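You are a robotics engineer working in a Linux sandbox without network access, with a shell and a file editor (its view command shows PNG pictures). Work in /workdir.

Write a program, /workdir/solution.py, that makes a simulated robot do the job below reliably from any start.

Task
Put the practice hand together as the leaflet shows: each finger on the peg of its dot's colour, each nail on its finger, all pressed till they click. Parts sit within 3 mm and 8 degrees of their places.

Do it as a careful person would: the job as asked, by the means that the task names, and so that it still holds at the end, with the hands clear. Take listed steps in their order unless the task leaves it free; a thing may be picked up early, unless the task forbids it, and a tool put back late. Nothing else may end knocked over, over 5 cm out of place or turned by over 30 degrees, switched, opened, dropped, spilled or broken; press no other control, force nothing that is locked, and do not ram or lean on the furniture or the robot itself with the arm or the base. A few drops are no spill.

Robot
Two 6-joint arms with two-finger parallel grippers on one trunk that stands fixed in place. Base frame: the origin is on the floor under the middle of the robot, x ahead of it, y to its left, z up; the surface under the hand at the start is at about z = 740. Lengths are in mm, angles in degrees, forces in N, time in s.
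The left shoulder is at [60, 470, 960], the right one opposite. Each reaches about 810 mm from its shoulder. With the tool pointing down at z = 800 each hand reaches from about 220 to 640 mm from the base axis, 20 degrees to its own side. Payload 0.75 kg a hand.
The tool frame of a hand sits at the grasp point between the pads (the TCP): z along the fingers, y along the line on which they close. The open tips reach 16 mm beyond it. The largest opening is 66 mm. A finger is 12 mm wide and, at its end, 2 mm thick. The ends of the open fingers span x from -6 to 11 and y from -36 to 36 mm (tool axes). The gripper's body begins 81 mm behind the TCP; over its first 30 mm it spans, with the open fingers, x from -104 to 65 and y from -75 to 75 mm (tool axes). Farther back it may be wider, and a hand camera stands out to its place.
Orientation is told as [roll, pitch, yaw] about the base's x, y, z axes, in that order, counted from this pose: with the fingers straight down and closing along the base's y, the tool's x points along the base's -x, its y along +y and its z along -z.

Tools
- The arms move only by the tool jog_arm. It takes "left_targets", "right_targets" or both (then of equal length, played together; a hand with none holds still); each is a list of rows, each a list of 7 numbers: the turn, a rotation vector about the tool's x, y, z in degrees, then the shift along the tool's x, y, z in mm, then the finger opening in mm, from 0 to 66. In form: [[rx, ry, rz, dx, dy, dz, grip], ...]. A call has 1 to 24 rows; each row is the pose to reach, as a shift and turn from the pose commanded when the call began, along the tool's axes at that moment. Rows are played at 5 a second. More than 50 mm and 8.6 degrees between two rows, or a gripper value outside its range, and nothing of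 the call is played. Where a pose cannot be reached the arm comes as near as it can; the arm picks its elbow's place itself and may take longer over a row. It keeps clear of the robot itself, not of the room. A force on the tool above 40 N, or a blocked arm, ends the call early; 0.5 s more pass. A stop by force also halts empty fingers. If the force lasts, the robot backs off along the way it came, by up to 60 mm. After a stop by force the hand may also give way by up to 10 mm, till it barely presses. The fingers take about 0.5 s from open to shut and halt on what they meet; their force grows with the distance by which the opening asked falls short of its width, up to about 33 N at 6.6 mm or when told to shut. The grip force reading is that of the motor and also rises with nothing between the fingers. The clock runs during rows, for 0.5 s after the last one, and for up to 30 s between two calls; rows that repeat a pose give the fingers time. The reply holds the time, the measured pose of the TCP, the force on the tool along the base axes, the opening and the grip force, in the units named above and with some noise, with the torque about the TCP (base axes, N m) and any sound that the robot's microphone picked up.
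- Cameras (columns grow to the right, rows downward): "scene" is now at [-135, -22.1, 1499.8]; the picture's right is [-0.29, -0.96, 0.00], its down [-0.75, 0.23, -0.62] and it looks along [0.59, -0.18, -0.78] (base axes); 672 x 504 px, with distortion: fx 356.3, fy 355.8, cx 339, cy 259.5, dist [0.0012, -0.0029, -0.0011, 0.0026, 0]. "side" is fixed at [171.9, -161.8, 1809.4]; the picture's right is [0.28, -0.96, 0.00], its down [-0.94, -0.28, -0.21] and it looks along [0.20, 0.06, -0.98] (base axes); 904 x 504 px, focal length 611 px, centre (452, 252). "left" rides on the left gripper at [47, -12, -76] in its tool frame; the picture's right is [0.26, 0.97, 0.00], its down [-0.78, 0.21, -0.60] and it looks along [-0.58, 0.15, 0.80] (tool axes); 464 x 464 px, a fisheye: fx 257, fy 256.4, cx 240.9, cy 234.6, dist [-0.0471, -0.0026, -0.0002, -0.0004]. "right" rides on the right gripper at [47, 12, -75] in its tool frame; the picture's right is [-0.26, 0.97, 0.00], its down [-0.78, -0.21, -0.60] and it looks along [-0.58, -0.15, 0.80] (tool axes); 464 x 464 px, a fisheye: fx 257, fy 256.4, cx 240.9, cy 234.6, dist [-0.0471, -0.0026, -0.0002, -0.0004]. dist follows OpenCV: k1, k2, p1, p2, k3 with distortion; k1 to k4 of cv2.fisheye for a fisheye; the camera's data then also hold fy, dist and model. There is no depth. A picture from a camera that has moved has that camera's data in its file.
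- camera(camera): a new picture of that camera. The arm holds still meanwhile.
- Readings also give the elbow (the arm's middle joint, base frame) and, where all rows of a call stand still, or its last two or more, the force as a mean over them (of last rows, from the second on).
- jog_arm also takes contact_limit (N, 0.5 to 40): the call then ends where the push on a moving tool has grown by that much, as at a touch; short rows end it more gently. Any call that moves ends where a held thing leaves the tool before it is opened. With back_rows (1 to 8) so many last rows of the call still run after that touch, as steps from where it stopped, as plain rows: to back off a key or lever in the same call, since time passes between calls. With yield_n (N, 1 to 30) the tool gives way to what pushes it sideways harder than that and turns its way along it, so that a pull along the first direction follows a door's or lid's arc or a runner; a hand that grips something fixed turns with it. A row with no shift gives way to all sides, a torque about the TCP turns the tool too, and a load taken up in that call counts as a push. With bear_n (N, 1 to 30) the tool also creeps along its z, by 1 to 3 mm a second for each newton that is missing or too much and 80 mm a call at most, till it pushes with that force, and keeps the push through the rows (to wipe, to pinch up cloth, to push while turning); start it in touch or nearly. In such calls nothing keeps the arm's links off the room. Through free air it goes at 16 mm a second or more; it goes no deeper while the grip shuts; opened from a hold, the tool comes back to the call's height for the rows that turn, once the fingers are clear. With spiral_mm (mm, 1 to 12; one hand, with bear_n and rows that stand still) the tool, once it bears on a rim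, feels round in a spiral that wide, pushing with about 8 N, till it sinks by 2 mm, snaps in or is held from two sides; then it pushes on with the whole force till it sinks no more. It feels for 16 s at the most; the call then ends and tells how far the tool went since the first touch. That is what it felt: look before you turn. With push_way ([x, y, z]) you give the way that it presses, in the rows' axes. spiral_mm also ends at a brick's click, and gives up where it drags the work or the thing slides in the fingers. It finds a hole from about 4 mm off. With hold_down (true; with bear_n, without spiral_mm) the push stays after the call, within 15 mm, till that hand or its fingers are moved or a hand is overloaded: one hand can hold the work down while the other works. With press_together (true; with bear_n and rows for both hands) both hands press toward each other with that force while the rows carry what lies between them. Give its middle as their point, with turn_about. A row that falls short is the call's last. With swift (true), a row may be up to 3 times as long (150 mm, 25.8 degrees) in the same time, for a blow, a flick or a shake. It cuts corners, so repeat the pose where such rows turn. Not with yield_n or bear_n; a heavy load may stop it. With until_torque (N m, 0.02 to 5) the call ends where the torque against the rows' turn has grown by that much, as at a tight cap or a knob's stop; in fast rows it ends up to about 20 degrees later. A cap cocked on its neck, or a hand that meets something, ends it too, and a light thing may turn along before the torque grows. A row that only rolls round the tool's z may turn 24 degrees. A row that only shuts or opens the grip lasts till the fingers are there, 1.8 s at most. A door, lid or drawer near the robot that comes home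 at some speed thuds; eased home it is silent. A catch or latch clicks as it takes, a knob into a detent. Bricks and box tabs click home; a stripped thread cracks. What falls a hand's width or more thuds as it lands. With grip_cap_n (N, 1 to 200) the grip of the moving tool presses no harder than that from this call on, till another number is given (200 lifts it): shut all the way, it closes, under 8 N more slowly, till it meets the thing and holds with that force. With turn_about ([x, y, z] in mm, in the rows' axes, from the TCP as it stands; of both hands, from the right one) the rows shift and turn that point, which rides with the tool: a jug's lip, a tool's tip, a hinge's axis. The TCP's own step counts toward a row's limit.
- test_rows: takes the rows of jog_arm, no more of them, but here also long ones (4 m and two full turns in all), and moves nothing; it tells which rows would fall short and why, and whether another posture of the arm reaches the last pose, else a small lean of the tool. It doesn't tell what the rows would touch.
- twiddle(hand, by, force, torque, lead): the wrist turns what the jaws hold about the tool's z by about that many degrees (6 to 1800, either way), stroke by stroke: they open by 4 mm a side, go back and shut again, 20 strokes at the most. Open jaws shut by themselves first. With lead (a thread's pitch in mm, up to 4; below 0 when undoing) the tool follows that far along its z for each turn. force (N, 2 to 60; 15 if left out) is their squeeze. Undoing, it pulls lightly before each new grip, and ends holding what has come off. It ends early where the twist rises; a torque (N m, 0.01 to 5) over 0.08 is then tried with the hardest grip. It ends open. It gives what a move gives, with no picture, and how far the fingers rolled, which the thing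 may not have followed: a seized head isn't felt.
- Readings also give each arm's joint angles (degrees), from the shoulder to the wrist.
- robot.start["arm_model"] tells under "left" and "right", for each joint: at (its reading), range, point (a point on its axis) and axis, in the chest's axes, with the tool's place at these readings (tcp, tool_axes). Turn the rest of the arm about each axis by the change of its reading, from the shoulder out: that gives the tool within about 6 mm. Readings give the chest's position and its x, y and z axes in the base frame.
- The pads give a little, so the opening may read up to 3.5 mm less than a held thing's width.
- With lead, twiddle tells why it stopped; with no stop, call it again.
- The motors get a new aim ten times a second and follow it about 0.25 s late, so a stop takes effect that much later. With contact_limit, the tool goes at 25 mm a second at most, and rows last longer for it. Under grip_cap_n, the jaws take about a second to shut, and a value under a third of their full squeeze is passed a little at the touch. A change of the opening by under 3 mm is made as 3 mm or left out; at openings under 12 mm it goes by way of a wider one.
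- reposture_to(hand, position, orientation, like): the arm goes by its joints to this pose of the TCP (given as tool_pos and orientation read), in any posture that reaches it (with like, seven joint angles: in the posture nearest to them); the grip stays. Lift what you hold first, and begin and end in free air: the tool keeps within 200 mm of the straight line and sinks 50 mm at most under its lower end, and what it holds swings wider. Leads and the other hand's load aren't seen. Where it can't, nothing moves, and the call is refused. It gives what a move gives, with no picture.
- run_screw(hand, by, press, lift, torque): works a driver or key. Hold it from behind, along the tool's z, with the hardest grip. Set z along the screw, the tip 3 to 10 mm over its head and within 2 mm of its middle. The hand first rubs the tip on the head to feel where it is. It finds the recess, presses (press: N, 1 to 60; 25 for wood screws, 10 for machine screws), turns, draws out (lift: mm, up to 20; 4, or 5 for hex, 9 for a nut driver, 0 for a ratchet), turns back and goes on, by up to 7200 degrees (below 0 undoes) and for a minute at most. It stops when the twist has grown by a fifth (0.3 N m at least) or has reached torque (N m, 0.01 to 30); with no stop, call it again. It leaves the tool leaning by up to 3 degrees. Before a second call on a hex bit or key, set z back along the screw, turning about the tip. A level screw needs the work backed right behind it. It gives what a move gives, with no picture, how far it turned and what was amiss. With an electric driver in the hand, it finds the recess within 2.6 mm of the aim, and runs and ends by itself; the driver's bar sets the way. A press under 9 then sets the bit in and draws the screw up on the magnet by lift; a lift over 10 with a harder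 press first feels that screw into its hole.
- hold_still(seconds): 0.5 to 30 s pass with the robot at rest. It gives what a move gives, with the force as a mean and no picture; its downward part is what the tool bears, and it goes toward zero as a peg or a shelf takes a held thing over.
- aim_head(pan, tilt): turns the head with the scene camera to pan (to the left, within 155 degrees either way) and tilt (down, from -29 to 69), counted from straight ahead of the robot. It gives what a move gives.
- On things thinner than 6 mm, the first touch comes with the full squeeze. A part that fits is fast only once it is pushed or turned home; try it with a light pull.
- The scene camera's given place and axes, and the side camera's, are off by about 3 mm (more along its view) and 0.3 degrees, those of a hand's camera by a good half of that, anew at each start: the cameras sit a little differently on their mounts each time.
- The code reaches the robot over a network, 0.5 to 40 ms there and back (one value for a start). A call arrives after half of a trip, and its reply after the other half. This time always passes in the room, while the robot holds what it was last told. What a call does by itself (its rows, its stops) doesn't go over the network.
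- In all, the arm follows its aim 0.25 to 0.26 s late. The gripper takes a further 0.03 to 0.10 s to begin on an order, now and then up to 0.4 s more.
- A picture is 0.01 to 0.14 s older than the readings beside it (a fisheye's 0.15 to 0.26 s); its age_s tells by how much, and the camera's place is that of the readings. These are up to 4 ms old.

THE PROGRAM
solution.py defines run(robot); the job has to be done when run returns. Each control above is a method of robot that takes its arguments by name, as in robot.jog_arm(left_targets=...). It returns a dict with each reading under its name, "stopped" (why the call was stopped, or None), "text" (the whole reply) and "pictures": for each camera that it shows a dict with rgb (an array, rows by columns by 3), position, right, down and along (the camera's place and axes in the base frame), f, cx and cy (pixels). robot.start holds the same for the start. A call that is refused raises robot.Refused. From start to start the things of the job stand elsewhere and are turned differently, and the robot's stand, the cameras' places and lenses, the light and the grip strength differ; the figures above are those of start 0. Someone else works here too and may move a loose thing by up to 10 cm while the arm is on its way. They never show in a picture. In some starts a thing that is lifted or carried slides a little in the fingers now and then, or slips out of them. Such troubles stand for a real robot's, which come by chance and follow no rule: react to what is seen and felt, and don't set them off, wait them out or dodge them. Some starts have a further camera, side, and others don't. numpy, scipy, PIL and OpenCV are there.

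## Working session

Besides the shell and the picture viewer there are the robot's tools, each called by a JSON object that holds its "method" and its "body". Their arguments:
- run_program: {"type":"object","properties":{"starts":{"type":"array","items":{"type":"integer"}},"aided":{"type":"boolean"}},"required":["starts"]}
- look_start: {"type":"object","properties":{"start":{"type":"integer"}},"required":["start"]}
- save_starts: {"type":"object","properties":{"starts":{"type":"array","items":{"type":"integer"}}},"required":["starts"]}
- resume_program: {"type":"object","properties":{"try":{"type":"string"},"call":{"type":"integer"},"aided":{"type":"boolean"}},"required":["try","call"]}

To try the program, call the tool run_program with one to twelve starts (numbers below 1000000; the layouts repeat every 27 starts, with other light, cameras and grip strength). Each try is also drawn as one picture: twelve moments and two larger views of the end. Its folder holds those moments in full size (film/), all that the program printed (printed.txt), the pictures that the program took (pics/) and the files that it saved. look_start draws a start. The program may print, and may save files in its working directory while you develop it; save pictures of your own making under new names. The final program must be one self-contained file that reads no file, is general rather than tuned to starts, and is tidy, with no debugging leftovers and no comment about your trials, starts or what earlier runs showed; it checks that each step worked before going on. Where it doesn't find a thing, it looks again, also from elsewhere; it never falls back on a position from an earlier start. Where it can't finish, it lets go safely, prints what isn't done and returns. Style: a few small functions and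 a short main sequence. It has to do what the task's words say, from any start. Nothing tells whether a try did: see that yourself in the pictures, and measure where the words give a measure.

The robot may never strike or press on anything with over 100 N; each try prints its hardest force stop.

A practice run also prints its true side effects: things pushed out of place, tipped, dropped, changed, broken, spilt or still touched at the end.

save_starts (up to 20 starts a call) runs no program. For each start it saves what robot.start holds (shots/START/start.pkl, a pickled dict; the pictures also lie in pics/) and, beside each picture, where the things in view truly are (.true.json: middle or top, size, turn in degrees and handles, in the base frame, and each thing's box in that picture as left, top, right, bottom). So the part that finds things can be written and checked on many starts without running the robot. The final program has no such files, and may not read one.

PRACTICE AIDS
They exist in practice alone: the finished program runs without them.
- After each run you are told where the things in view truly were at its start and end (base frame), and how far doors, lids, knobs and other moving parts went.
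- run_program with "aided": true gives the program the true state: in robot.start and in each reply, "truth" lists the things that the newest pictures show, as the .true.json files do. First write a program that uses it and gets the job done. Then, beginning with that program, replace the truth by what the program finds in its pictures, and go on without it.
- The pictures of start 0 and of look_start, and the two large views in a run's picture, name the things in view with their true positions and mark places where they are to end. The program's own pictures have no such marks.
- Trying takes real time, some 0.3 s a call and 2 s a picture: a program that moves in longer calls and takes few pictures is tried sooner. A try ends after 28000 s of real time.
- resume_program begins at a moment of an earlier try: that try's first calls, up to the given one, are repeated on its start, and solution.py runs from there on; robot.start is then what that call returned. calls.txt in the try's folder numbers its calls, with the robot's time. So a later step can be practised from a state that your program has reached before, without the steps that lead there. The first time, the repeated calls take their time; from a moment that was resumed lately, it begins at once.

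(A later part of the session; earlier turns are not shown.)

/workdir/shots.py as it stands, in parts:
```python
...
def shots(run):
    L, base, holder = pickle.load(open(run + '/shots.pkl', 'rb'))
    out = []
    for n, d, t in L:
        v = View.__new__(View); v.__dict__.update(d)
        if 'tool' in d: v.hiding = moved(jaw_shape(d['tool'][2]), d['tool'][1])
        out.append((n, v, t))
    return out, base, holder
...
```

```bash
cd /workdir; ls runs; ls runs/031*; for d in runs/031_start*; do echo == $d; grep -n "TROUBLE\|-> " $d/log.txt | head -40; done
```

```text
003_start0
004_start0
005_start0
006_start0
006_start10
006_start4
007_start0
008_start0
009_start12
009_start20
010_start0
011_start0
012_start0
013_start0
014_start0
015_start0
015_start5
016_start0
016_start5
017_start0
018_start0
019_start0
020_start0
021_start30
021_start31
021_start32
021_start33
021_start34
021_start35
022_start0
023_start38
023_start40
023_start42
023_start43
023_start47
023_start50
024_start0
024_start47
025_start0
025_start43
025_start47
025_start5
026_start0
027_start0
028_start0
029_start100
029_start101
029_start102
029_start103
029_start104
029_start105
029_start106
029_start107
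030_start104
031_start1000
031_start1001
031_start1002
031_start1003
031_start1004
031_start1005
031_start1006
031_start1007
031_start1008
031_start1009
031_start1010
031_start1011
032_start1002
033_start1000
033_start1001
033_start1002
033_start1003
033_start1004
033_start1005
033_start1006
033_start1007
034_start1000
034_start1001
034_start1004
034_start1007
035_start1000
035_start1002
035_start1004
035_start1006
036_start1000
036_start1002
036_start1004
036_start1006
037_start1002
runs/031_start1000:
calls.txt
film
film.png
log.pkl
log.txt
ov_000___init__.jpg
ov_001___init__.jpg
ov_002_survey.jpg
ov_003_calibrate.jpg
ov_004_calibrate.jpg
ov_005_calibrate.jpg
ov_006_calibrate.jpg
ov_007_locate_finger.jpg
ov_008_calibrate.jpg
ov_009_calibrate.jpg
ov_010_calibrate.jpg
ov_011_calibrate.jpg
ov_012_pick_finger.jpg
ov_013_pick_finger.jpg
ov_014_locate_finger.jpg
ov_015_pick_finger.jpg
ov_016_pick_finger.jpg
ov_017_sight.jpg
ov_018_sight.jpg
ov_019_sight.jpg
ov_020_sight.jpg
ov_021_sight.jpg
ov_022_find_hand.jpg
ov_023_survey.jpg
ov_024_locate_finger.jpg
ov_025_pick_finger.jpg
ov_026_pick_finger.jpg
ov_027_locate_finger.jpg
ov_028_pick_finger.jpg
ov_029_pick_finger.jpg
ov_030_sight.jpg
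ov_031_sight.jpg
ov_032_sight.jpg
ov_033_sight.jpg
ov_034_sight.jpg
ov_035_find_hand.jpg
ov_036_survey.jpg
ov_037_locate_finger.jpg
ov_038_pick_finger.jpg
ov_039_survey.jpg
ov_040_locate_finger.jpg
ov_041_locate_finger.jpg
ov_042_pick_finger.jpg
ov_043_pick_finger.jpg
ov_044_locate_finger.jpg
ov_045_pick_finger.jpg
ov_046_pick_finger.jpg
ov_047_sight.jpg
ov_048_sight.jpg
ov_049_sight.jpg
ov_050_sight.jpg
ov_051_sight.jpg
ov_052_find_hand.jpg
ov_053_survey.jpg
ov_054_locate_finger.jpg
ov_055_pick_finger.jpg
ov_056_pick_finger.jpg
ov_057_locate_finger.jpg
ov_058_pick_finger.jpg
ov_059_pick_finger.jpg
ov_060_sight.jpg
ov_061_sight.jpg
ov_062_sight.jpg
ov_063_sight.jpg
ov_064_sight.jpg
ov_065_find_hand.jpg
ov_066_survey.jpg
ov_067_locate_finger.jpg
ov_068_pick_finger.jpg
ov_069_pick_finger.jpg
ov_070_sight.jpg
ov_071_sight.jpg
ov_072_sight.jpg
ov_073_sight.jpg
ov_074_sight.jpg
ov_075_find_hand.jpg
ov_076_find_holder.jpg
ov_077_survey.jpg
ov_078_find_holder.jpg
ov_079_find_holder.jpg
ov_080_survey.jpg
ov_081_find_holder.jpg
ov_082_find_holder.jpg
ov_083_survey.jpg
ov_084_find_holder.jpg
ov_085_find_holder.jpg
ov_086_survey.jpg
ov_087_find_holder.jpg
ov_088_find_holder.jpg
ov_089_survey.jpg
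ov_090_find_holder.jpg
ov_091_find_holder.jpg
ov_092_survey.jpg
ov_093_find_holder.jpg
ov_094_find_holder.jpg
ov_095_find_holder.jpg
ov_096_find_holder.jpg
ov_097_survey.jpg
ov_098_find_holder.jpg
ov_099_find_holder.jpg
ov_100_survey.jpg
ov_101_find_holder.jpg
ov_102_find_holder.jpg
ov_103_survey.jpg
ov_104_find_holder.jpg
ov_105_find_holder.jpg
ov_106_survey.jpg
ov_107_find_holder.jpg
ov_108_find_holder.jpg
ov_109_survey.jpg
ov_110_find_holder.jpg
ov_111_find_holder.jpg
ov_112_survey.jpg
ov_113_find_holder.jpg
ov_114_find_holder.jpg
ov_115_find_holder.jpg
ov_116_find_holder.jpg
ov_117_find_holder.jpg
ov_118_sight.jpg
ov_119_sight.jpg
ov_120_sight.jpg
ov_121_sight.jpg
ov_122_sight.jpg
ov_123_sight.jpg
ov_124_find_hand.jpg
ov_125_find_holder.jpg
ov_126_find_holder.jpg
ov_127_find_holder.jpg
ov_128_sight.jpg
ov_129_sight.jpg
ov_130_sight.jpg
ov_131_sight.jpg
ov_132_sight.jpg
ov_133_find_hand.jpg
ov_134_find_holder.jpg
ov_135_survey.jpg
ov_136_find_holder.jpg
ov_137_survey.jpg
ov_138_find_holder.jpg
ov_139_find_holder.jpg
ov_140_find_holder.jpg
ov_141_sight.jpg
ov_142_sight.jpg
ov_143_sight.jpg
ov_144_sight.jpg
ov_145_sight.jpg
ov_146_find_hand.jpg
ov_147_find_holder.jpg
ov_148_survey.jpg
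ov_149_find_holder.jpg
ov_150_survey.jpg
ov_151_find_holder.jpg
ov_152_survey.jpg
ov_153_find_holder.jpg
ov_154_survey.jpg
ov_155_find_holder.jpg
ov_156_survey.jpg
ov_157_find_holder.jpg
ov_158_survey.jpg
ov_159_find_holder.jpg
ov_160_find_holder.jpg
ov_161_survey.jpg
ov_162_find_holder.jpg
ov_163_survey.jpg
ov_164_find_holder.jpg
ov_165_survey.jpg
ov_166_find_holder.jpg
ov_167_survey.jpg
ov_168_find_holder.jpg
ov_169_survey.jpg
ov_170_find_holder.jpg
ov_171_survey.jpg
ov_172_find_holder.jpg
pics
printed.txt
solution.py
state_index.pkl
state_little.pkl
state_middle.pkl
state_pink.pkl
state_purple.pkl
state_red.pkl
state_ring.pkl
state_teal.pkl
state_thumb.pkl
state_white.pkl

runs/031_start1001:
calls.txt
film
film.png
log.pkl
log.txt
ov_000___init__.jpg
ov_001___init__.jpg
ov_002_survey.jpg
ov_003_calibrate.jpg
ov_004_calibrate.jpg
ov_005_calibrate.jpg
ov_006_calibrate.jpg
ov_007_locate_finger.jpg
ov_008_calibrate.jpg
ov_009_calibrate.jpg
ov_010_calibrate.jpg
ov_011_calibrate.jpg
ov_012_locate_finger.jpg
ov_013_pick_finger.jpg
ov_014_pick_finger.jpg
ov_015_locate_finger.jpg
ov_016_pick_finger.jpg
ov_017_pick_finger.jpg
ov_018_sight.jpg
ov_019_sight.jpg
ov_020_sight.jpg
ov_021_sight.jpg
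ov_022_sight.jpg
ov_023_find_hand.jpg
ov_024_survey.jpg
ov_025_locate_finger.jpg
ov_026_pick_finger.jpg
ov_027_pick_finger.jpg
ov_028_locate_finger.jpg
ov_029_pick_finger.jpg
ov_030_pick_finger.jpg
ov_031_survey.jpg
ov_032_locate_finger.jpg
ov_033_pick_finger.jpg
ov_034_pick_finger.jpg
ov_035_sight.jpg
ov_036_sight.jpg
ov_037_sight.jpg
ov_038_sight.jpg
ov_039_sight.jpg
ov_040_find_hand.jpg
ov_041_survey.jpg
ov_042_locate_finger.jpg
ov_043_pick_finger.jpg
ov_044_pick_finger.jpg
ov_045_locate_finger.jpg
ov_046_pick_finger.jpg
ov_047_pick_finger.jpg
ov_048_sight.jpg
ov_049_sight.jpg
ov_050_sight.jpg
ov_051_sight.jpg
ov_052_sight.jpg
ov_053_find_hand.jpg
ov_054_survey.jpg
ov_055_locate_finger.jpg
ov_056_pick_finger.jpg
ov_057_pick_finger.jpg
ov_058_locate_finger.jpg
ov_059_pick_finger.jpg
ov_060_pick_finger.jpg
ov_061_sight.jpg
ov_062_sight.jpg
ov_063_sight.jpg
ov_064_sight.jpg
ov_065_sight.jpg
ov_066_find_hand.jpg
ov_067_survey.jpg
ov_068_locate_finger.jpg
ov_069_pick_finger.jpg
ov_070_pick_finger.jpg
ov_071_locate_finger.jpg
ov_072_pick_finger.jpg
ov_073_pick_finger.jpg
ov_074_sight.jpg
ov_075_sight.jpg
ov_076_sight.jpg
ov_077_sight.jpg
ov_078_sight.jpg
ov_079_find_hand.jpg
ov_080_find_holder.jpg
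ov_081_find_holder.jpg
ov_082_find_holder.jpg
ov_083_sight.jpg
ov_084_sight.jpg
ov_085_sight.jpg
ov_086_sight.jpg
ov_087_sight.jpg
ov_088_sight.jpg
ov_089_find_hand.jpg
ov_090_find_holder.jpg
ov_091_find_holder.jpg
ov_092_find_holder.jpg
ov_093_sight.jpg
ov_094_sight.jpg
ov_095_sight.jpg
ov_096_sight.jpg
ov_097_sight.jpg
ov_098_find_hand.jpg
ov_099_find_holder.jpg
ov_100_find_holder.jpg
ov_101_find_holder.jpg
ov_102_sight.jpg
ov_103_sight.jpg
ov_104_sight.jpg
ov_105_sight.jpg
ov_106_sight.jpg
ov_107_sight.jpg
ov_108_sight.jpg
ov_109_sight.jpg
ov_110_sight.jpg
ov_111_sight.jpg
ov_112_sight.jpg
ov_113_find_hand.jpg
ov_114_find_holder.jpg
ov_115_find_holder.jpg
ov_116_find_holder.jpg
ov_117_sight.jpg
ov_118_sight.jpg
ov_119_sight.jpg
ov_120_sight.jpg
ov_121_sight.jpg
ov_122_find_hand.jpg
ov_123_find_holder.jpg
ov_124_find_holder.jpg
ov_125_find_holder.jpg
ov_126_sight.jpg
ov_127_sight.jpg
ov_128_sight.jpg
ov_129_sight.jpg
ov_130_sight.jpg
ov_131_sight.jpg
ov_132_sight.jpg
ov_133_sight.jpg
ov_134_sight.jpg
ov_135_sight.jpg
ov_136_sight.jpg
ov_137_sight.jpg
ov_138_find_hand.jpg
pics
printed.txt
solution.py
state_index.pkl
state_little.pkl
state_middle.pkl
state_pink.pkl
state_purple.pkl
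state_red.pkl
state_ring.pkl
state_teal.pkl
state_thumb.pkl
state_white.pkl

runs/031_start1002:
calls.txt
film
film.png
log.pkl
log.txt
ov_000___init__.jpg
ov_001___init__.jpg
ov_002_survey.jpg
ov_003_calibrate.jpg
ov_004_calibrate.jpg
ov_005_calibrate.jpg
ov_006_calibrate.jpg
ov_007_locate_finger.jpg
ov_008_locate_finger.jpg
ov_009_pick_finger.jpg
ov_010_pick_finger.jpg
ov_011_locate_finger.jpg
ov_012_pick_finger.jpg
ov_013_pick_finger.jpg
ov_014_sight.jpg
ov_015_sight.jpg
ov_016_sight.jpg
ov_017_sight.jpg
ov_018_sight.jpg
ov_019_find_hand.jpg
ov_020_survey.jpg
ov_021_calibrate.jpg
ov_022_calibrate.jpg
ov_023_calibrate.jpg
ov_024_calibrate.jpg
ov_025_locate_finger.jpg
ov_026_pick_finger.jpg
ov_027_pick_finger.jpg
ov_028_locate_finger.jpg
ov_029_pick_finger.jpg
ov_030_pick_finger.jpg
ov_031_sight.jpg
ov_032_sight.jpg
ov_033_sight.jpg
ov_034_sight.jpg
ov_035_sight.jpg
ov_036_sight.jpg
ov_037_find_hand.jpg
ov_038_survey.jpg
ov_039_locate_finger.jpg
ov_040_pick_finger.jpg
ov_041_pick_finger.jpg
ov_042_locate_finger.jpg
ov_043_pick_finger.jpg
ov_044_pick_finger.jpg
ov_045_sight.jpg
ov_046_sight.jpg
ov_047_sight.jpg
ov_048_sight.jpg
ov_049_sight.jpg
ov_050_find_hand.jpg
ov_051_survey.jpg
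ov_052_locate_finger.jpg
ov_053_pick_finger.jpg
ov_054_pick_finger.jpg
ov_055_sight.jpg
ov_056_sight.jpg
ov_057_sight.jpg
ov_058_sight.jpg
ov_059_sight.jpg
ov_060_sight.jpg
ov_061_find_hand.jpg
ov_062_survey.jpg
ov_063_locate_finger.jpg
ov_064_pick_finger.jpg
ov_065_pick_finger.jpg
ov_066_locate_finger.jpg
ov_067_pick_finger.jpg
ov_068_pick_finger.jpg
ov_069_sight.jpg
ov_070_sight.jpg
ov_071_sight.jpg
ov_072_sight.jpg
ov_073_sight.jpg
ov_074_find_hand.jpg
ov_075_find_holder.jpg
ov_076_find_holder.jpg
ov_077_find_holder.jpg
ov_078_sight.jpg
ov_079_sight.jpg
ov_080_sight.jpg
ov_081_sight.jpg
ov_082_sight.jpg
ov_083_sight.jpg
ov_084_sight.jpg
ov_085_sight.jpg
ov_086_find_hand.jpg
ov_087_find_holder.jpg
ov_088_find_holder.jpg
ov_089_find_holder.jpg
ov_090_sight.jpg
ov_091_sight.jpg
ov_092_sight.jpg
ov_093_sight.jpg
ov_094_sight.jpg
ov_095_sight.jpg
ov_096_find_hand.jpg
ov_097_find_holder.jpg
ov_098_find_holder.jpg
ov_099_find_holder.jpg
ov_100_sight.jpg
ov_101_sight.jpg
ov_102_sight.jpg
ov_103_sight.jpg
ov_104_sight.jpg
ov_105_find_hand.jpg
ov_106_find_holder.jpg
ov_107_find_holder.jpg
ov_108_find_holder.jpg
ov_109_sight.jpg
ov_110_sight.jpg
ov_111_sight.jpg
ov_112_sight.jpg
ov_113_sight.jpg
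ov_114_find_hand.jpg
ov_115_find_holder.jpg
ov_116_find_holder.jpg
ov_117_find_holder.jpg
ov_118_sight.jpg
ov_119_sight.jpg
ov_120_sight.jpg
ov_121_sight.jpg
ov_122_sight.jpg
ov_123_sight.jpg
ov_124_sight.jpg
ov_125_sight.jpg
ov_126_sight.jpg
ov_127_sight.jpg
ov_128_sight.jpg
ov_129_sight.jpg
ov_130_sight.jpg
ov_131_sight.jpg
ov_132_sight.jpg
ov_133_sight.jpg
ov_134_sight.jpg
ov_135_sight.jpg
ov_136_sight.jpg
ov_137_sight.jpg
ov_138_sight.jpg
ov_139_sight.jpg
ov_140_sight.jpg
ov_141_sight.jpg
ov_142_sight.jpg
ov_143_sight.jpg
ov_144_survey.jpg
ov_145_sight.jpg
ov_146_sight.jpg
ov_147_sight.jpg
ov_148_sight.jpg
ov_149_sight.jpg
ov_150_sight.jpg
ov_151_sight.jpg
ov_152_sight.jpg
ov_153_sight.jpg
ov_154_sight.jpg
ov_155_sight.jpg
ov_156_sight.jpg
ov_157_sight.jpg
ov_158_sight.jpg
ov_159_sight.jpg
ov_160_sight.jpg
ov_161_sight.jpg
ov_162_sight.jpg
ov_163_sight.jpg
ov_164_sight.jpg
ov_165_sight.jpg
ov_166_sight.jpg
ov_167_sight.jpg
ov_168_sight.jpg
ov_169_survey.jpg
ov_170_sight.jpg
ov_171_sight.jpg
ov_172_sight.jpg
ov_173_sight.jpg
ov_174_sight.jpg
ov_175_sight.jpg
ov_176_sight.jpg
ov_177_sight.jpg
ov_178_sight.jpg
ov_179_sight.jpg
ov_180_sight.jpg
ov_181_sight.jpg
ov_182_sight.jpg
ov_183_sight.jpg
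ov_184_sight.jpg
ov_185_sight.jpg
ov_186_sight.jpg
ov_187_sight.jpg
ov_188_sight.jpg
ov_189_sight.jpg
ov_190_sight.jpg
ov_191_sight.jpg
ov_192_sight.jpg
ov_193_sight.jpg
ov_194_sight.jpg
ov_195_survey.jpg
ov_196_sight.jpg
ov_197_sight.jpg
ov_198_sight.jpg
ov_199_sight.jpg
ov_200_sight.jpg
ov_201_sight.jpg
ov_202_sight.jpg
ov_203_sight.jpg
ov_204_sight.jpg
ov_205_sight.jpg
ov_206_sight.jpg
ov_207_sight.jpg
ov_208_sight.jpg
ov_209_sight.jpg
ov_210_sight.jpg
ov_211_sight.jpg
ov_212_sight.jpg
ov_213_sight.jpg
ov_214_sight.jpg
ov_215_sight.jpg
ov_216_sight.jpg
ov_217_sight.jpg
ov_218_sight.jpg
ov_219_survey.jpg
ov_220_sight.jpg
ov_221_sight.jpg
ov_222_sight.jpg
ov_223_sight.jpg
ov_224_sight.jpg
ov_225_sight.jpg
ov_226_sight.jpg
ov_227_sight.jpg
ov_228_sight.jpg
ov_229_sight.jpg
ov_230_sight.jpg
ov_231_sight.jpg
ov_232_sight.jpg
ov_233_sight.jpg
ov_234_sight.jpg
ov_235_sight.jpg
ov_236_sight.jpg
ov_237_sight.jpg
ov_238_sight.jpg
ov_239_sight.jpg
ov_240_sight.jpg
ov_241_sight.jpg
ov_242_sight.jpg
ov_243_sight.jpg
ov_244_sight.jpg
ov_245_survey.jpg
ov_246_sight.jpg
ov_247_sight.jpg
ov_248_sight.jpg
ov_249_sight.jpg
ov_250_sight.jpg
ov_251_sight.jpg
ov_252_sight.jpg
ov_253_sight.jpg
ov_254_sight.jpg
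ov_255_sight.jpg
ov_256_sight.jpg
ov_257_sight.jpg
ov_258_sight.jpg
ov_259_sight.jpg
ov_260_sight.jpg
ov_261_sight.jpg
ov_262_sight.jpg
ov_263_sight.jpg
ov_264_sight.jpg
ov_265_sight.jpg
ov_266_sight.jpg
ov_267_sight.jpg
ov_268_survey.jpg
ov_269_sight.jpg
ov_270_sight.jpg
ov_271_sight.jpg
ov_272_sight.jpg
ov_273_sight.jpg
ov_274_sight.jpg
ov_275_sight.jpg
ov_276_sight.jpg
ov_277_sight.jpg
ov_278_sight.jpg
ov_279_sight.jpg
ov_280_sight.jpg
ov_281_sight.jpg
ov_282_sight.jpg
ov_283_sight.jpg
ov_284_sight.jpg
ov_285_sight.jpg
ov_286_sight.jpg
ov_287_sight.jpg
ov_288_sight.jpg
ov_289_sight.jpg
ov_290_sight.jpg
ov_291_sight.jpg
ov_292_sight.jpg
ov_293_sight.jpg
ov_294_sight.jpg
pics
printed.txt
solution.py
state_index.pkl
state_little.pkl
state_middle.pkl
state_pink.pkl
state_purple.pkl
state_red.pkl
state_ring.pkl
state_teal.pkl
state_thumb.pkl
state_white.pkl

runs/031_start1003:
calls.txt
film
film.png
log.pkl
log.txt
ov_000___init__.jpg
ov_001___init__.jpg
ov_002_survey.jpg
ov_003_calibrate.jpg
ov_004_calibrate.jpg
ov_005_calibrate.jpg
ov_006_calibrate.jpg
ov_007_locate_finger.jpg
ov_008_calibrate.jpg
ov_009_calibrate.jpg
ov_010_calibrate.jpg
ov_011_calibrate.jpg
ov_012_pick_finger.jpg
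ov_013_pick_finger.jpg
ov_014_locate_finger.jpg
ov_015_pick_finger.jpg
ov_016_pick_finger.jpg
ov_017_sight.jpg
ov_018_sight.jpg
ov_019_sight.jpg
ov_020_sight.jpg
ov_021_sight.jpg
ov_022_sight.jpg
ov_023_sight.jpg
ov_024_sight.jpg
ov_025_sight.jpg
ov_026_sight.jpg
ov_027_sight.jpg
ov_028_find_hand.jpg
ov_029_survey.jpg
ov_030_locate_finger.jpg
ov_031_locate_finger.jpg
ov_032_pick_finger.jpg
ov_033_pick_finger.jpg
ov_034_locate_finger.jpg
ov_035_pick_finger.jpg
ov_036_pick_finger.jpg
ov_037_sight.jpg
ov_038_sight.jpg
ov_039_sight.jpg
ov_040_sight.jpg
ov_041_sight.jpg
ov_042_find_hand.jpg
ov_043_survey.jpg
ov_044_locate_finger.jpg
ov_045_pick_finger.jpg
ov_046_pick_finger.jpg
ov_047_locate_finger.jpg
ov_048_pick_finger.jpg
ov_049_pick_finger.jpg
ov_050_survey.jpg
ov_051_locate_finger.jpg
ov_052_locate_finger.jpg
ov_053_locate_finger.jpg
ov_054_locate_finger.jpg
ov_055_locate_finger.jpg
ov_056_locate_finger.jpg
ov_057_survey.jpg
ov_058_locate_finger.jpg
ov_059_locate_finger.jpg
ov_060_locate_finger.jpg
ov_061_locate_finger.jpg
ov_062_locate_finger.jpg
ov_063_locate_finger.jpg
ov_064_survey.jpg
ov_065_locate_finger.jpg
< truncated lines 828-2124 >
...index.pkl
state_little.pkl
state_middle.pkl
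state_pink.pkl
state_purple.pkl
state_red.pkl
state_ring.pkl
state_teal.pkl
state_thumb.pkl
state_white.pkl

runs/031_start1011:
calls.txt
film
film.png
log.pkl
log.txt
ov_000___init__.jpg
ov_001___init__.jpg
ov_002_survey.jpg
ov_003_calibrate.jpg
ov_004_calibrate.jpg
ov_005_calibrate.jpg
ov_006_calibrate.jpg
ov_007_locate_finger.jpg
ov_008_locate_finger.jpg
ov_009_calibrate.jpg
ov_010_calibrate.jpg
ov_011_calibrate.jpg
ov_012_calibrate.jpg
ov_013_pick_finger.jpg
ov_014_pick_finger.jpg
ov_015_locate_finger.jpg
ov_016_pick_finger.jpg
ov_017_pick_finger.jpg
ov_018_sight.jpg
ov_019_sight.jpg
ov_020_sight.jpg
ov_021_sight.jpg
ov_022_sight.jpg
ov_023_find_hand.jpg
ov_024_survey.jpg
ov_025_locate_finger.jpg
ov_026_pick_finger.jpg
ov_027_pick_finger.jpg
ov_028_locate_finger.jpg
ov_029_pick_finger.jpg
ov_030_pick_finger.jpg
ov_031_sight.jpg
ov_032_sight.jpg
ov_033_sight.jpg
ov_034_sight.jpg
ov_035_sight.jpg
ov_036_find_hand.jpg
ov_037_survey.jpg
ov_038_locate_finger.jpg
ov_039_pick_finger.jpg
ov_040_pick_finger.jpg
ov_041_sight.jpg
ov_042_sight.jpg
ov_043_sight.jpg
ov_044_sight.jpg
ov_045_sight.jpg
ov_046_sight.jpg
ov_047_find_hand.jpg
ov_048_survey.jpg
ov_049_locate_finger.jpg
ov_050_locate_finger.jpg
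ov_051_pick_finger.jpg
ov_052_pick_finger.jpg
ov_053_locate_finger.jpg
ov_054_pick_finger.jpg
ov_055_pick_finger.jpg
ov_056_sight.jpg
ov_057_sight.jpg
ov_058_sight.jpg
ov_059_sight.jpg
ov_060_sight.jpg
ov_061_find_hand.jpg
ov_062_survey.jpg
ov_063_locate_finger.jpg
ov_064_pick_finger.jpg
ov_065_pick_finger.jpg
ov_066_locate_finger.jpg
ov_067_pick_finger.jpg
ov_068_pick_finger.jpg
ov_069_sight.jpg
ov_070_sight.jpg
ov_071_sight.jpg
ov_072_sight.jpg
ov_073_sight.jpg
ov_074_sight.jpg
ov_075_sight.jpg
ov_076_find_hand.jpg
ov_077_find_holder.jpg
ov_078_find_holder.jpg
ov_079_find_holder.jpg
ov_080_sight.jpg
ov_081_sight.jpg
ov_082_sight.jpg
ov_083_sight.jpg
ov_084_sight.jpg
ov_085_find_hand.jpg
ov_086_find_holder.jpg
ov_087_find_holder.jpg
ov_088_find_holder.jpg
ov_089_sight.jpg
ov_090_sight.jpg
ov_091_sight.jpg
ov_092_sight.jpg
ov_093_sight.jpg
ov_094_sight.jpg
ov_095_find_hand.jpg
ov_096_find_holder.jpg
ov_097_find_holder.jpg
ov_098_find_holder.jpg
ov_099_sight.jpg
ov_100_sight.jpg
ov_101_sight.jpg
ov_102_sight.jpg
ov_103_sight.jpg
ov_104_sight.jpg
ov_105_sight.jpg
ov_106_sight.jpg
ov_107_sight.jpg
ov_108_find_hand.jpg
ov_109_survey.jpg
ov_110_find_holder.jpg
ov_111_find_holder.jpg
ov_112_survey.jpg
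ov_113_find_holder.jpg
ov_114_find_holder.jpg
ov_115_survey.jpg
ov_116_find_holder.jpg
ov_117_find_holder.jpg
ov_118_survey.jpg
ov_119_find_holder.jpg
ov_120_find_holder.jpg
ov_121_survey.jpg
ov_122_find_holder.jpg
ov_123_find_holder.jpg
ov_124_survey.jpg
ov_125_find_holder.jpg
ov_126_find_holder.jpg
ov_127_find_holder.jpg
ov_128_find_holder.jpg
ov_129_find_holder.jpg
ov_130_sight.jpg
ov_131_sight.jpg
ov_132_sight.jpg
ov_133_sight.jpg
ov_134_sight.jpg
ov_135_find_hand.jpg
ov_136_find_holder.jpg
ov_137_find_holder.jpg
ov_138_find_holder.jpg
ov_139_sight.jpg
ov_140_sight.jpg
ov_141_sight.jpg
ov_142_sight.jpg
ov_143_sight.jpg
ov_144_sight.jpg
ov_145_find_hand.jpg
ov_146_find_holder.jpg
ov_147_find_holder.jpg
ov_148_survey.jpg
ov_149_find_holder.jpg
ov_150_find_holder.jpg
ov_151_survey.jpg
ov_152_find_holder.jpg
ov_153_find_holder.jpg
ov_154_survey.jpg
ov_155_find_holder.jpg
ov_156_find_holder.jpg
ov_157_survey.jpg
ov_158_find_holder.jpg
ov_159_find_holder.jpg
ov_160_survey.jpg
ov_161_find_holder.jpg
ov_162_find_holder.jpg
ov_163_survey.jpg
ov_164_find_holder.jpg
ov_165_find_holder.jpg
pics
printed.txt
solution.py
state_index.pkl
state_little.pkl
state_middle.pkl
state_pink.pkl
state_purple.pkl
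state_red.pkl
state_ring.pkl
state_teal.pkl
state_thumb.pkl
state_white.pkl
== runs/031_start1000
71:   -> True clicks 1 of 1 []
132:   -> True clicks 2 of 2 []
146:TROUBLE the middle finger is not where it was call 177
203:   -> True clicks 3 of 3 []
259:   -> True clicks 4 of 4 []
301:   -> True clicks 5 of 5 []
305:TROUBLE the nail holder is not where it was call 361
312:TROUBLE the white nail is not on its post call 370
319:TROUBLE the white nail is not on its post call 379
326:TROUBLE the white nail is not on its post call 388
333:TROUBLE the white nail is not on its post call 397
340:TROUBLE the white nail is not on its post call 406
347:TROUBLE the white nail is not on its post call 415
353:TROUBLE the pink nail is not on its post call 422
360:TROUBLE the pink nail is not on its post call 431
367:TROUBLE the pink nail is not on its post call 440
374:TROUBLE the pink nail is not on its post call 449
381:TROUBLE the pink nail is not on its post call 458
388:TROUBLE the pink nail is not on its post call 467
395:TROUBLE the pink nail is not on its post call 476
441:   -> True clicks 6 of 6 []
481:   -> True clicks 7 of 7 []
485:TROUBLE the nail holder is not where it was call 564
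491:TROUBLE the nail holder is not where it was call 571
535:   -> True clicks 8 of 8 []
539:TROUBLE the nail holder is not where it was call 623
545:TROUBLE the nail holder is not where it was call 630
551:TROUBLE the nail holder is not where it was call 637
557:TROUBLE the nail holder is not where it was call 644
563:TROUBLE the nail holder is not where it was call 651
569:TROUBLE the nail holder is not where it was call 658
575:TROUBLE the nail holder is not where it was call 665
580:TROUBLE the nail holder is not where it was call 670
586:TROUBLE the nail holder is not where it was call 677
592:TROUBLE the nail holder is not where it was call 684
598:TROUBLE the nail holder is not where it was call 691
604:TROUBLE the nail holder is not where it was call 698
610:TROUBLE the nail holder is not where it was call 705
616:TROUBLE the nail holder is not where it was call 712
== runs/031_start1001
76:   -> True clicks 1 of 1 []
104:TROUBLE the jaws missed the part call 133
147:   -> True clicks 2 of 2 []
204:   -> True clicks 3 of 3 []
258:   -> True clicks 4 of 4 []
312:   -> True clicks 5 of 5 []
355:   -> True clicks 6 of 6 []
395:   -> True clicks 7 of 7 []
461:   -> True clicks 8 of 8 []
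501:   -> True clicks 9 of 9 []
572:   -> True clicks 10 of 10 []
== runs/031_start1002
67:   -> True clicks 1 of 1 []
136:   -> True clicks 2 of 2 []
191:   -> True clicks 3 of 3 []
236:   -> True clicks 4 of 4 []
292:   -> True clicks 5 of 5 []
346:   -> True clicks 6 of 6 []
392:   -> True clicks 7 of 7 []
434:   -> True clicks 8 of 8 []
475:   -> True clicks 9 of 9 []
611:TROUBLE the part does not go into its seat call 712
731:TROUBLE the part does not go into its seat call 841
857:TROUBLE the part does not go into its seat call 971
971:TROUBLE the part does not go into its seat call 1098
1098:TROUBLE the part does not go into its seat call 1229
1206:TROUBLE the part does not go into its seat call 1346
1338:TROUBLE the part does not go into its seat call 1482
1340:TROUBLE there is no room to lay the part down call 1484
1341:TROUBLE there is no room to lay the part down call 1486
1342:TROUBLE there is no room to lay the part down call 1486
1344:TROUBLE there is no room to lay the part down call 1486
1345:TROUBLE there is no room to lay the part down call 1486
1346:TROUBLE there is no room to lay the part down call 1486
== runs/031_start1003
91:   -> True clicks 1 of 1 []
150:   -> True clicks 2 of 2 []
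181:TROUBLE the part slipped out of the jaws call 238
211:TROUBLE the middle finger is not to be seen call 297
239:TROUBLE the middle finger is not to be seen call 353
267:TROUBLE the middle finger is not to be seen call 409
295:TROUBLE the middle finger is not to be seen call 465
323:TROUBLE the middle finger is not to be seen call 521
351:TROUBLE the middle finger is not to be seen call 577
410:   -> True clicks 3 of 3 []
469:   -> True clicks 4 of 4 []
514:   -> True clicks 5 of 5 []
556:   -> True clicks 5 of 6 []
562:   -> True clicks 5 of 6 []
610:   -> True clicks 7 of 7 []
652:   -> True clicks 8 of 8 []
667:TROUBLE the middle finger is not to be seen call 968
679:TROUBLE the middle finger is not to be seen call 1019
691:TROUBLE the middle finger is not to be seen call 1070
705:TROUBLE the middle finger is not to be seen call 1121
717:TROUBLE the middle finger is not to be seen call 1172
729:TROUBLE the middle finger is not to be seen call 1223
743:TROUBLE the middle finger is not to be seen call 1274
== runs/031_start1004
72:   -> True clicks 1 of 1 []
131:   -> True clicks 2 of 2 []
189:   -> True clicks 3 of 3 []
244:   -> True clicks 4 of 4 []
313:   -> True clicks 5 of 5 []
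353:   -> True clicks 6 of 6 []
395:   -> True clicks 7 of 7 []
448:   -> True clicks 8 of 8 []
489:   -> True clicks 9 of 9 []
537:   -> True clicks 10 of 10 []
== runs/031_start1005
29:TROUBLE the thumb finger is not where it was call 33
88:   -> True clicks 1 of 1 []
137:   -> True clicks 2 of 2 []
168:TROUBLE the part slipped out of the jaws call 186
194:TROUBLE the middle finger is not to be seen call 243
220:TROUBLE the middle finger is not to be seen call 298
246:TROUBLE the middle finger is not to be seen call 354
272:TROUBLE the middle finger is not to be seen call 411
298:TROUBLE the middle finger is not to be seen call 467
324:TROUBLE the middle finger is not to be seen call 521
382:   -> True clicks 3 of 3 []
424:   -> True clicks 4 of 4 []
465:   -> True clicks 5 of 5 []
507:   -> True clicks 6 of 6 []
548:   -> True clicks 7 of 7 []
588:   -> True clicks 8 of 8 []
605:TROUBLE the middle finger is not to be seen call 848
621:TROUBLE the middle finger is not to be seen call 898
637:TROUBLE the middle finger is not to be seen call 949
653:TROUBLE the middle finger is not to be seen call 1000
669:TROUBLE the middle finger is not to be seen call 1051
685:TROUBLE the middle finger is not to be seen call 1102
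701:TROUBLE the middle finger is not to be seen call 1152
== runs/031_start1006
58:   -> True clicks 1 of 1 []
114:   -> True clicks 2 of 2 []
172:   -> True clicks 3 of 3 []
226:   -> True clicks 4 of 4 []
314:   -> True clicks 5 of 5 []
355:   -> True clicks 6 of 6 []
398:   -> True clicks 7 of 7 []
456:   -> True clicks 8 of 8 []
497:   -> True clicks 9 of 9 []
538:   -> True clicks 10 of 10 []
== runs/031_start1007
18:TROUBLE the thumb finger lies out of reach call 17
28:TROUBLE the thumb finger lies out of reach call 23
38:TROUBLE the thumb finger lies out of reach call 29
48:TROUBLE the thumb finger lies out of reach call 35
58:TROUBLE the thumb finger lies out of reach call 41
68:TROUBLE the thumb finger lies out of reach call 47
78:TROUBLE the thumb finger lies out of reach call 53
96:TROUBLE the index finger lies out of reach call 68
107:TROUBLE the index finger lies out of reach call 73
118:TROUBLE the index finger lies out of reach call 78
129:TROUBLE the index finger lies out of reach call 83
140:TROUBLE the index finger lies out of reach call 88
151:TROUBLE the index finger lies out of reach call 93
162:TROUBLE the index finger lies out of reach call 98
209:   -> True clicks 1 of 1 []
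266:   -> True clicks 2 of 2 []
322:   -> True clicks 3 of 3 []
363:   -> True clicks 4 of 4 []
406:   -> True clicks 5 of 5 []
448:   -> True clicks 6 of 6 []
502:   -> True clicks 7 of 7 []
557:   -> True clicks 8 of 8 []
602:   -> True clicks 9 of 9 []
646:   -> True clicks 10 of 10 []
== runs/031_start1008
19:TROUBLE the thumb finger lies out of reach call 17
35:TROUBLE the thumb finger lies out of reach call 32
46:TROUBLE the thumb finger lies out of reach call 37
57:TROUBLE the thumb finger lies out of reach call 42
68:TROUBLE the thumb finger lies out of reach call 47
79:TROUBLE the thumb finger lies out of reach call 52
90:TROUBLE the thumb finger lies out of reach call 57
102:TROUBLE the index finger lies out of reach call 62
112:TROUBLE the index finger lies out of reach call 67
122:TROUBLE the index finger lies out of reach call 72
132:TROUBLE the index finger lies out of reach call 77
142:TROUBLE the index finger lies out of reach call 82
152:TROUBLE the index finger lies out of reach call 87
162:TROUBLE the index finger lies out of reach call 92
220:   -> True clicks 1 of 1 []
277:   -> True clicks 2 of 2 []
346:   -> True clicks 3 of 3 []
396:   -> True clicks 4 of 4 []
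438:   -> True clicks 5 of 5 []
479:   -> True clicks 6 of 6 []
545:   -> True clicks 7 of 7 []
600:   -> True clicks 8 of 8 []
641:   -> True clicks 9 of 9 []
689:   -> True clicks 10 of 10 []
== runs/031_start1009
21:TROUBLE the thumb finger is not where it was call 19
38:TROUBLE the thumb finger is not where it was call 32
86:   -> True clicks 1 of 1 []
145:   -> True clicks 2 of 2 []
199:   -> True clicks 3 of 3 []
254:   -> True clicks 4 of 4 []
323:   -> True clicks 5 of 5 []
380:   -> True clicks 6 of 6 []
420:   -> True clicks 7 of 7 []
467:   -> True clicks 8 of 8 []
507:   -> True clicks 9 of 9 []
549:   -> True clicks 10 of 10 []
== runs/031_start1010
74:   -> True clicks 1 of 1 []
130:   -> True clicks 2 of 2 []
179:   -> True clicks 3 of 3 []
195:TROUBLE the ring finger is not where it was call 231
253:   -> True clicks 4 of 4 []
310:   -> True clicks 5 of 5 []
350:   -> True clicks 6 of 6 []
391:   -> True clicks 7 of 7 []
444:   -> True clicks 8 of 8 []
463:TROUBLE the part slipped out of the jaws call 538
470:TROUBLE the teal nail is not on its post call 547
477:TROUBLE the teal nail is not on its post call 556
484:TROUBLE the teal nail is not on its post call 565
491:TROUBLE the teal nail is not on its post call 574
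498:TROUBLE the teal nail is not on its post call 583
505:TROUBLE the teal nail is not on its post call 592
547:   -> True clicks 9 of 9 []
552:TROUBLE the teal nail is not on its post call 642
559:TROUBLE the teal nail is not on its post call 651
566:TROUBLE the teal nail is not on its post call 660
573:TROUBLE the teal nail is not on its post call 669
580:TROUBLE the teal nail is not on its post call 678
587:TROUBLE the teal nail is not on its post call 687
594:TROUBLE the teal nail is not on its post call 696
== runs/031_start1011
71:   -> True clicks 1 of 1 []
128:   -> True clicks 2 of 2 []
176:   -> True clicks 3 of 3 []
234:   -> True clicks 4 of 4 []
297:   -> True clicks 5 of 5 []
337:   -> True clicks 6 of 6 []
384:   -> True clicks 7 of 7 []
446:   -> False clicks 7 of 7 []
453:TROUBLE the red nail is not on its post call 532
460:TROUBLE the red nail is not on its post call 541
467:TROUBLE the red nail is not on its post call 550
474:TROUBLE the red nail is not on its post call 559
481:TROUBLE the red nail is not on its post call 568
488:TROUBLE the red nail is not on its post call 577
529:   -> True clicks 8 of 8 []
574:   -> True clicks 9 of 9 []
579:TROUBLE the red nail is not on its post call 678
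586:TROUBLE the red nail is not on its post call 687
593:TROUBLE the red nail is not on its post call 696
600:TROUBLE the red nail is not on its post call 705
607:TROUBLE the red nail is not on its post call 714
614:TROUBLE the red nail is not on its post call 723
621:TROUBLE the red nail is not on its post call 732
```

```bash
cd /workdir; mkdir -p old/v5 && cp a_geo.py b_see.py c_arm.py d_find.py e_bench.py f_job.py dev.py old/v5/; python3 - <<'E'
import glob,pickle
from shots import *
for run in sorted(glob.glob('runs/035_*')):
    try: S,b,h=shots(run)
    except FileNotFoundError: continue
    print(run,[(n,t['tilt'],round(t['centre'][2],1)) for n,v,t in S[1:-1:2] if t])
for run in sorted(glob.glob('runs/036_*')):
    try: S,b,h=shots(run)
    except FileNotFoundError: continue
    print(run,[(n,t['tilt'],round(t['centre'][2],1)) for n,v,t in S[:-1] if t])
print(S[0][2])
E
ls shots | wc -l; ls shots | head -50 | tr '\n' ' '
```

```text
runs/035_start1000 [('white', 22, 744.0), ('pink', 22, 744.0), ('red', 180, 745.0), ('teal', 48, 745.0), ('purple', 180, 745.0)]
runs/035_start1002 [('white', 44, 745.0), ('pink', 180, 745.0), ('red', 180, 745.0), ('teal', 180, 745.0), ('purple', 180, 745.0)]
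runs/035_start1004 [('white', 44, 744.0), ('pink', 44, 744.0), ('red', 180, 745.0), ('teal', 22, 744.0)]
runs/036_start1000 [('index', 0, 748.0), ('index', 0, 748.0), ('middle', 5, 766.0), ('middle', 5, 766.0), ('ring', 38, 771.0), ('ring', 38, 771.0), ('little', 42, 755.0), ('little', 42, 755.0)]
runs/036_start1002 [('thumb', 90, 765.0), ('thumb', 90, 765.0), ('index', 0, 762.0), ('index', 0, 762.0), ('middle', 0, 748.0), ('middle', 0, 748.0), ('ring', 37, 766.0), ('ring', 37, 766.0), ('little', 0, 748.0), ('little', 0, 748.0)]
runs/036_start1004 [('thumb', 28, 766.0), ('thumb', 28, 766.0), ('index', 90, 763.0), ('index', 90, 763.0), ('middle', 0, 748.0), ('middle', 0, 748.0), ('ring', 0, 762.0), ('ring', 0, 762.0), ('little', 0, 762.0), ('little', 0, 762.0)]
runs/036_start1006 [('thumb', 0, 762.0), ('thumb', 0, 762.0), ('index', 0, 748.0), ('index', 0, 748.0), ('ring', 0, 762.0), ('ring', 0, 762.0), ('little', 0, 762.0), ('little', 0, 762.0)]
{'name': 'practice thumb', 'centre': [490.0, -91.0, 762.0], 'size': [63.0, 50.0, 17.0], 'yaw': -88.0, 'tilt': 0, 'foot_top_z': [754.0, 771.0]}
30
0 1 10 11 12 13 14 15 16 17 18 19 2 20 21 22 23 24 25 26 27 28 29 3 4 5 6 7 8 9 
```

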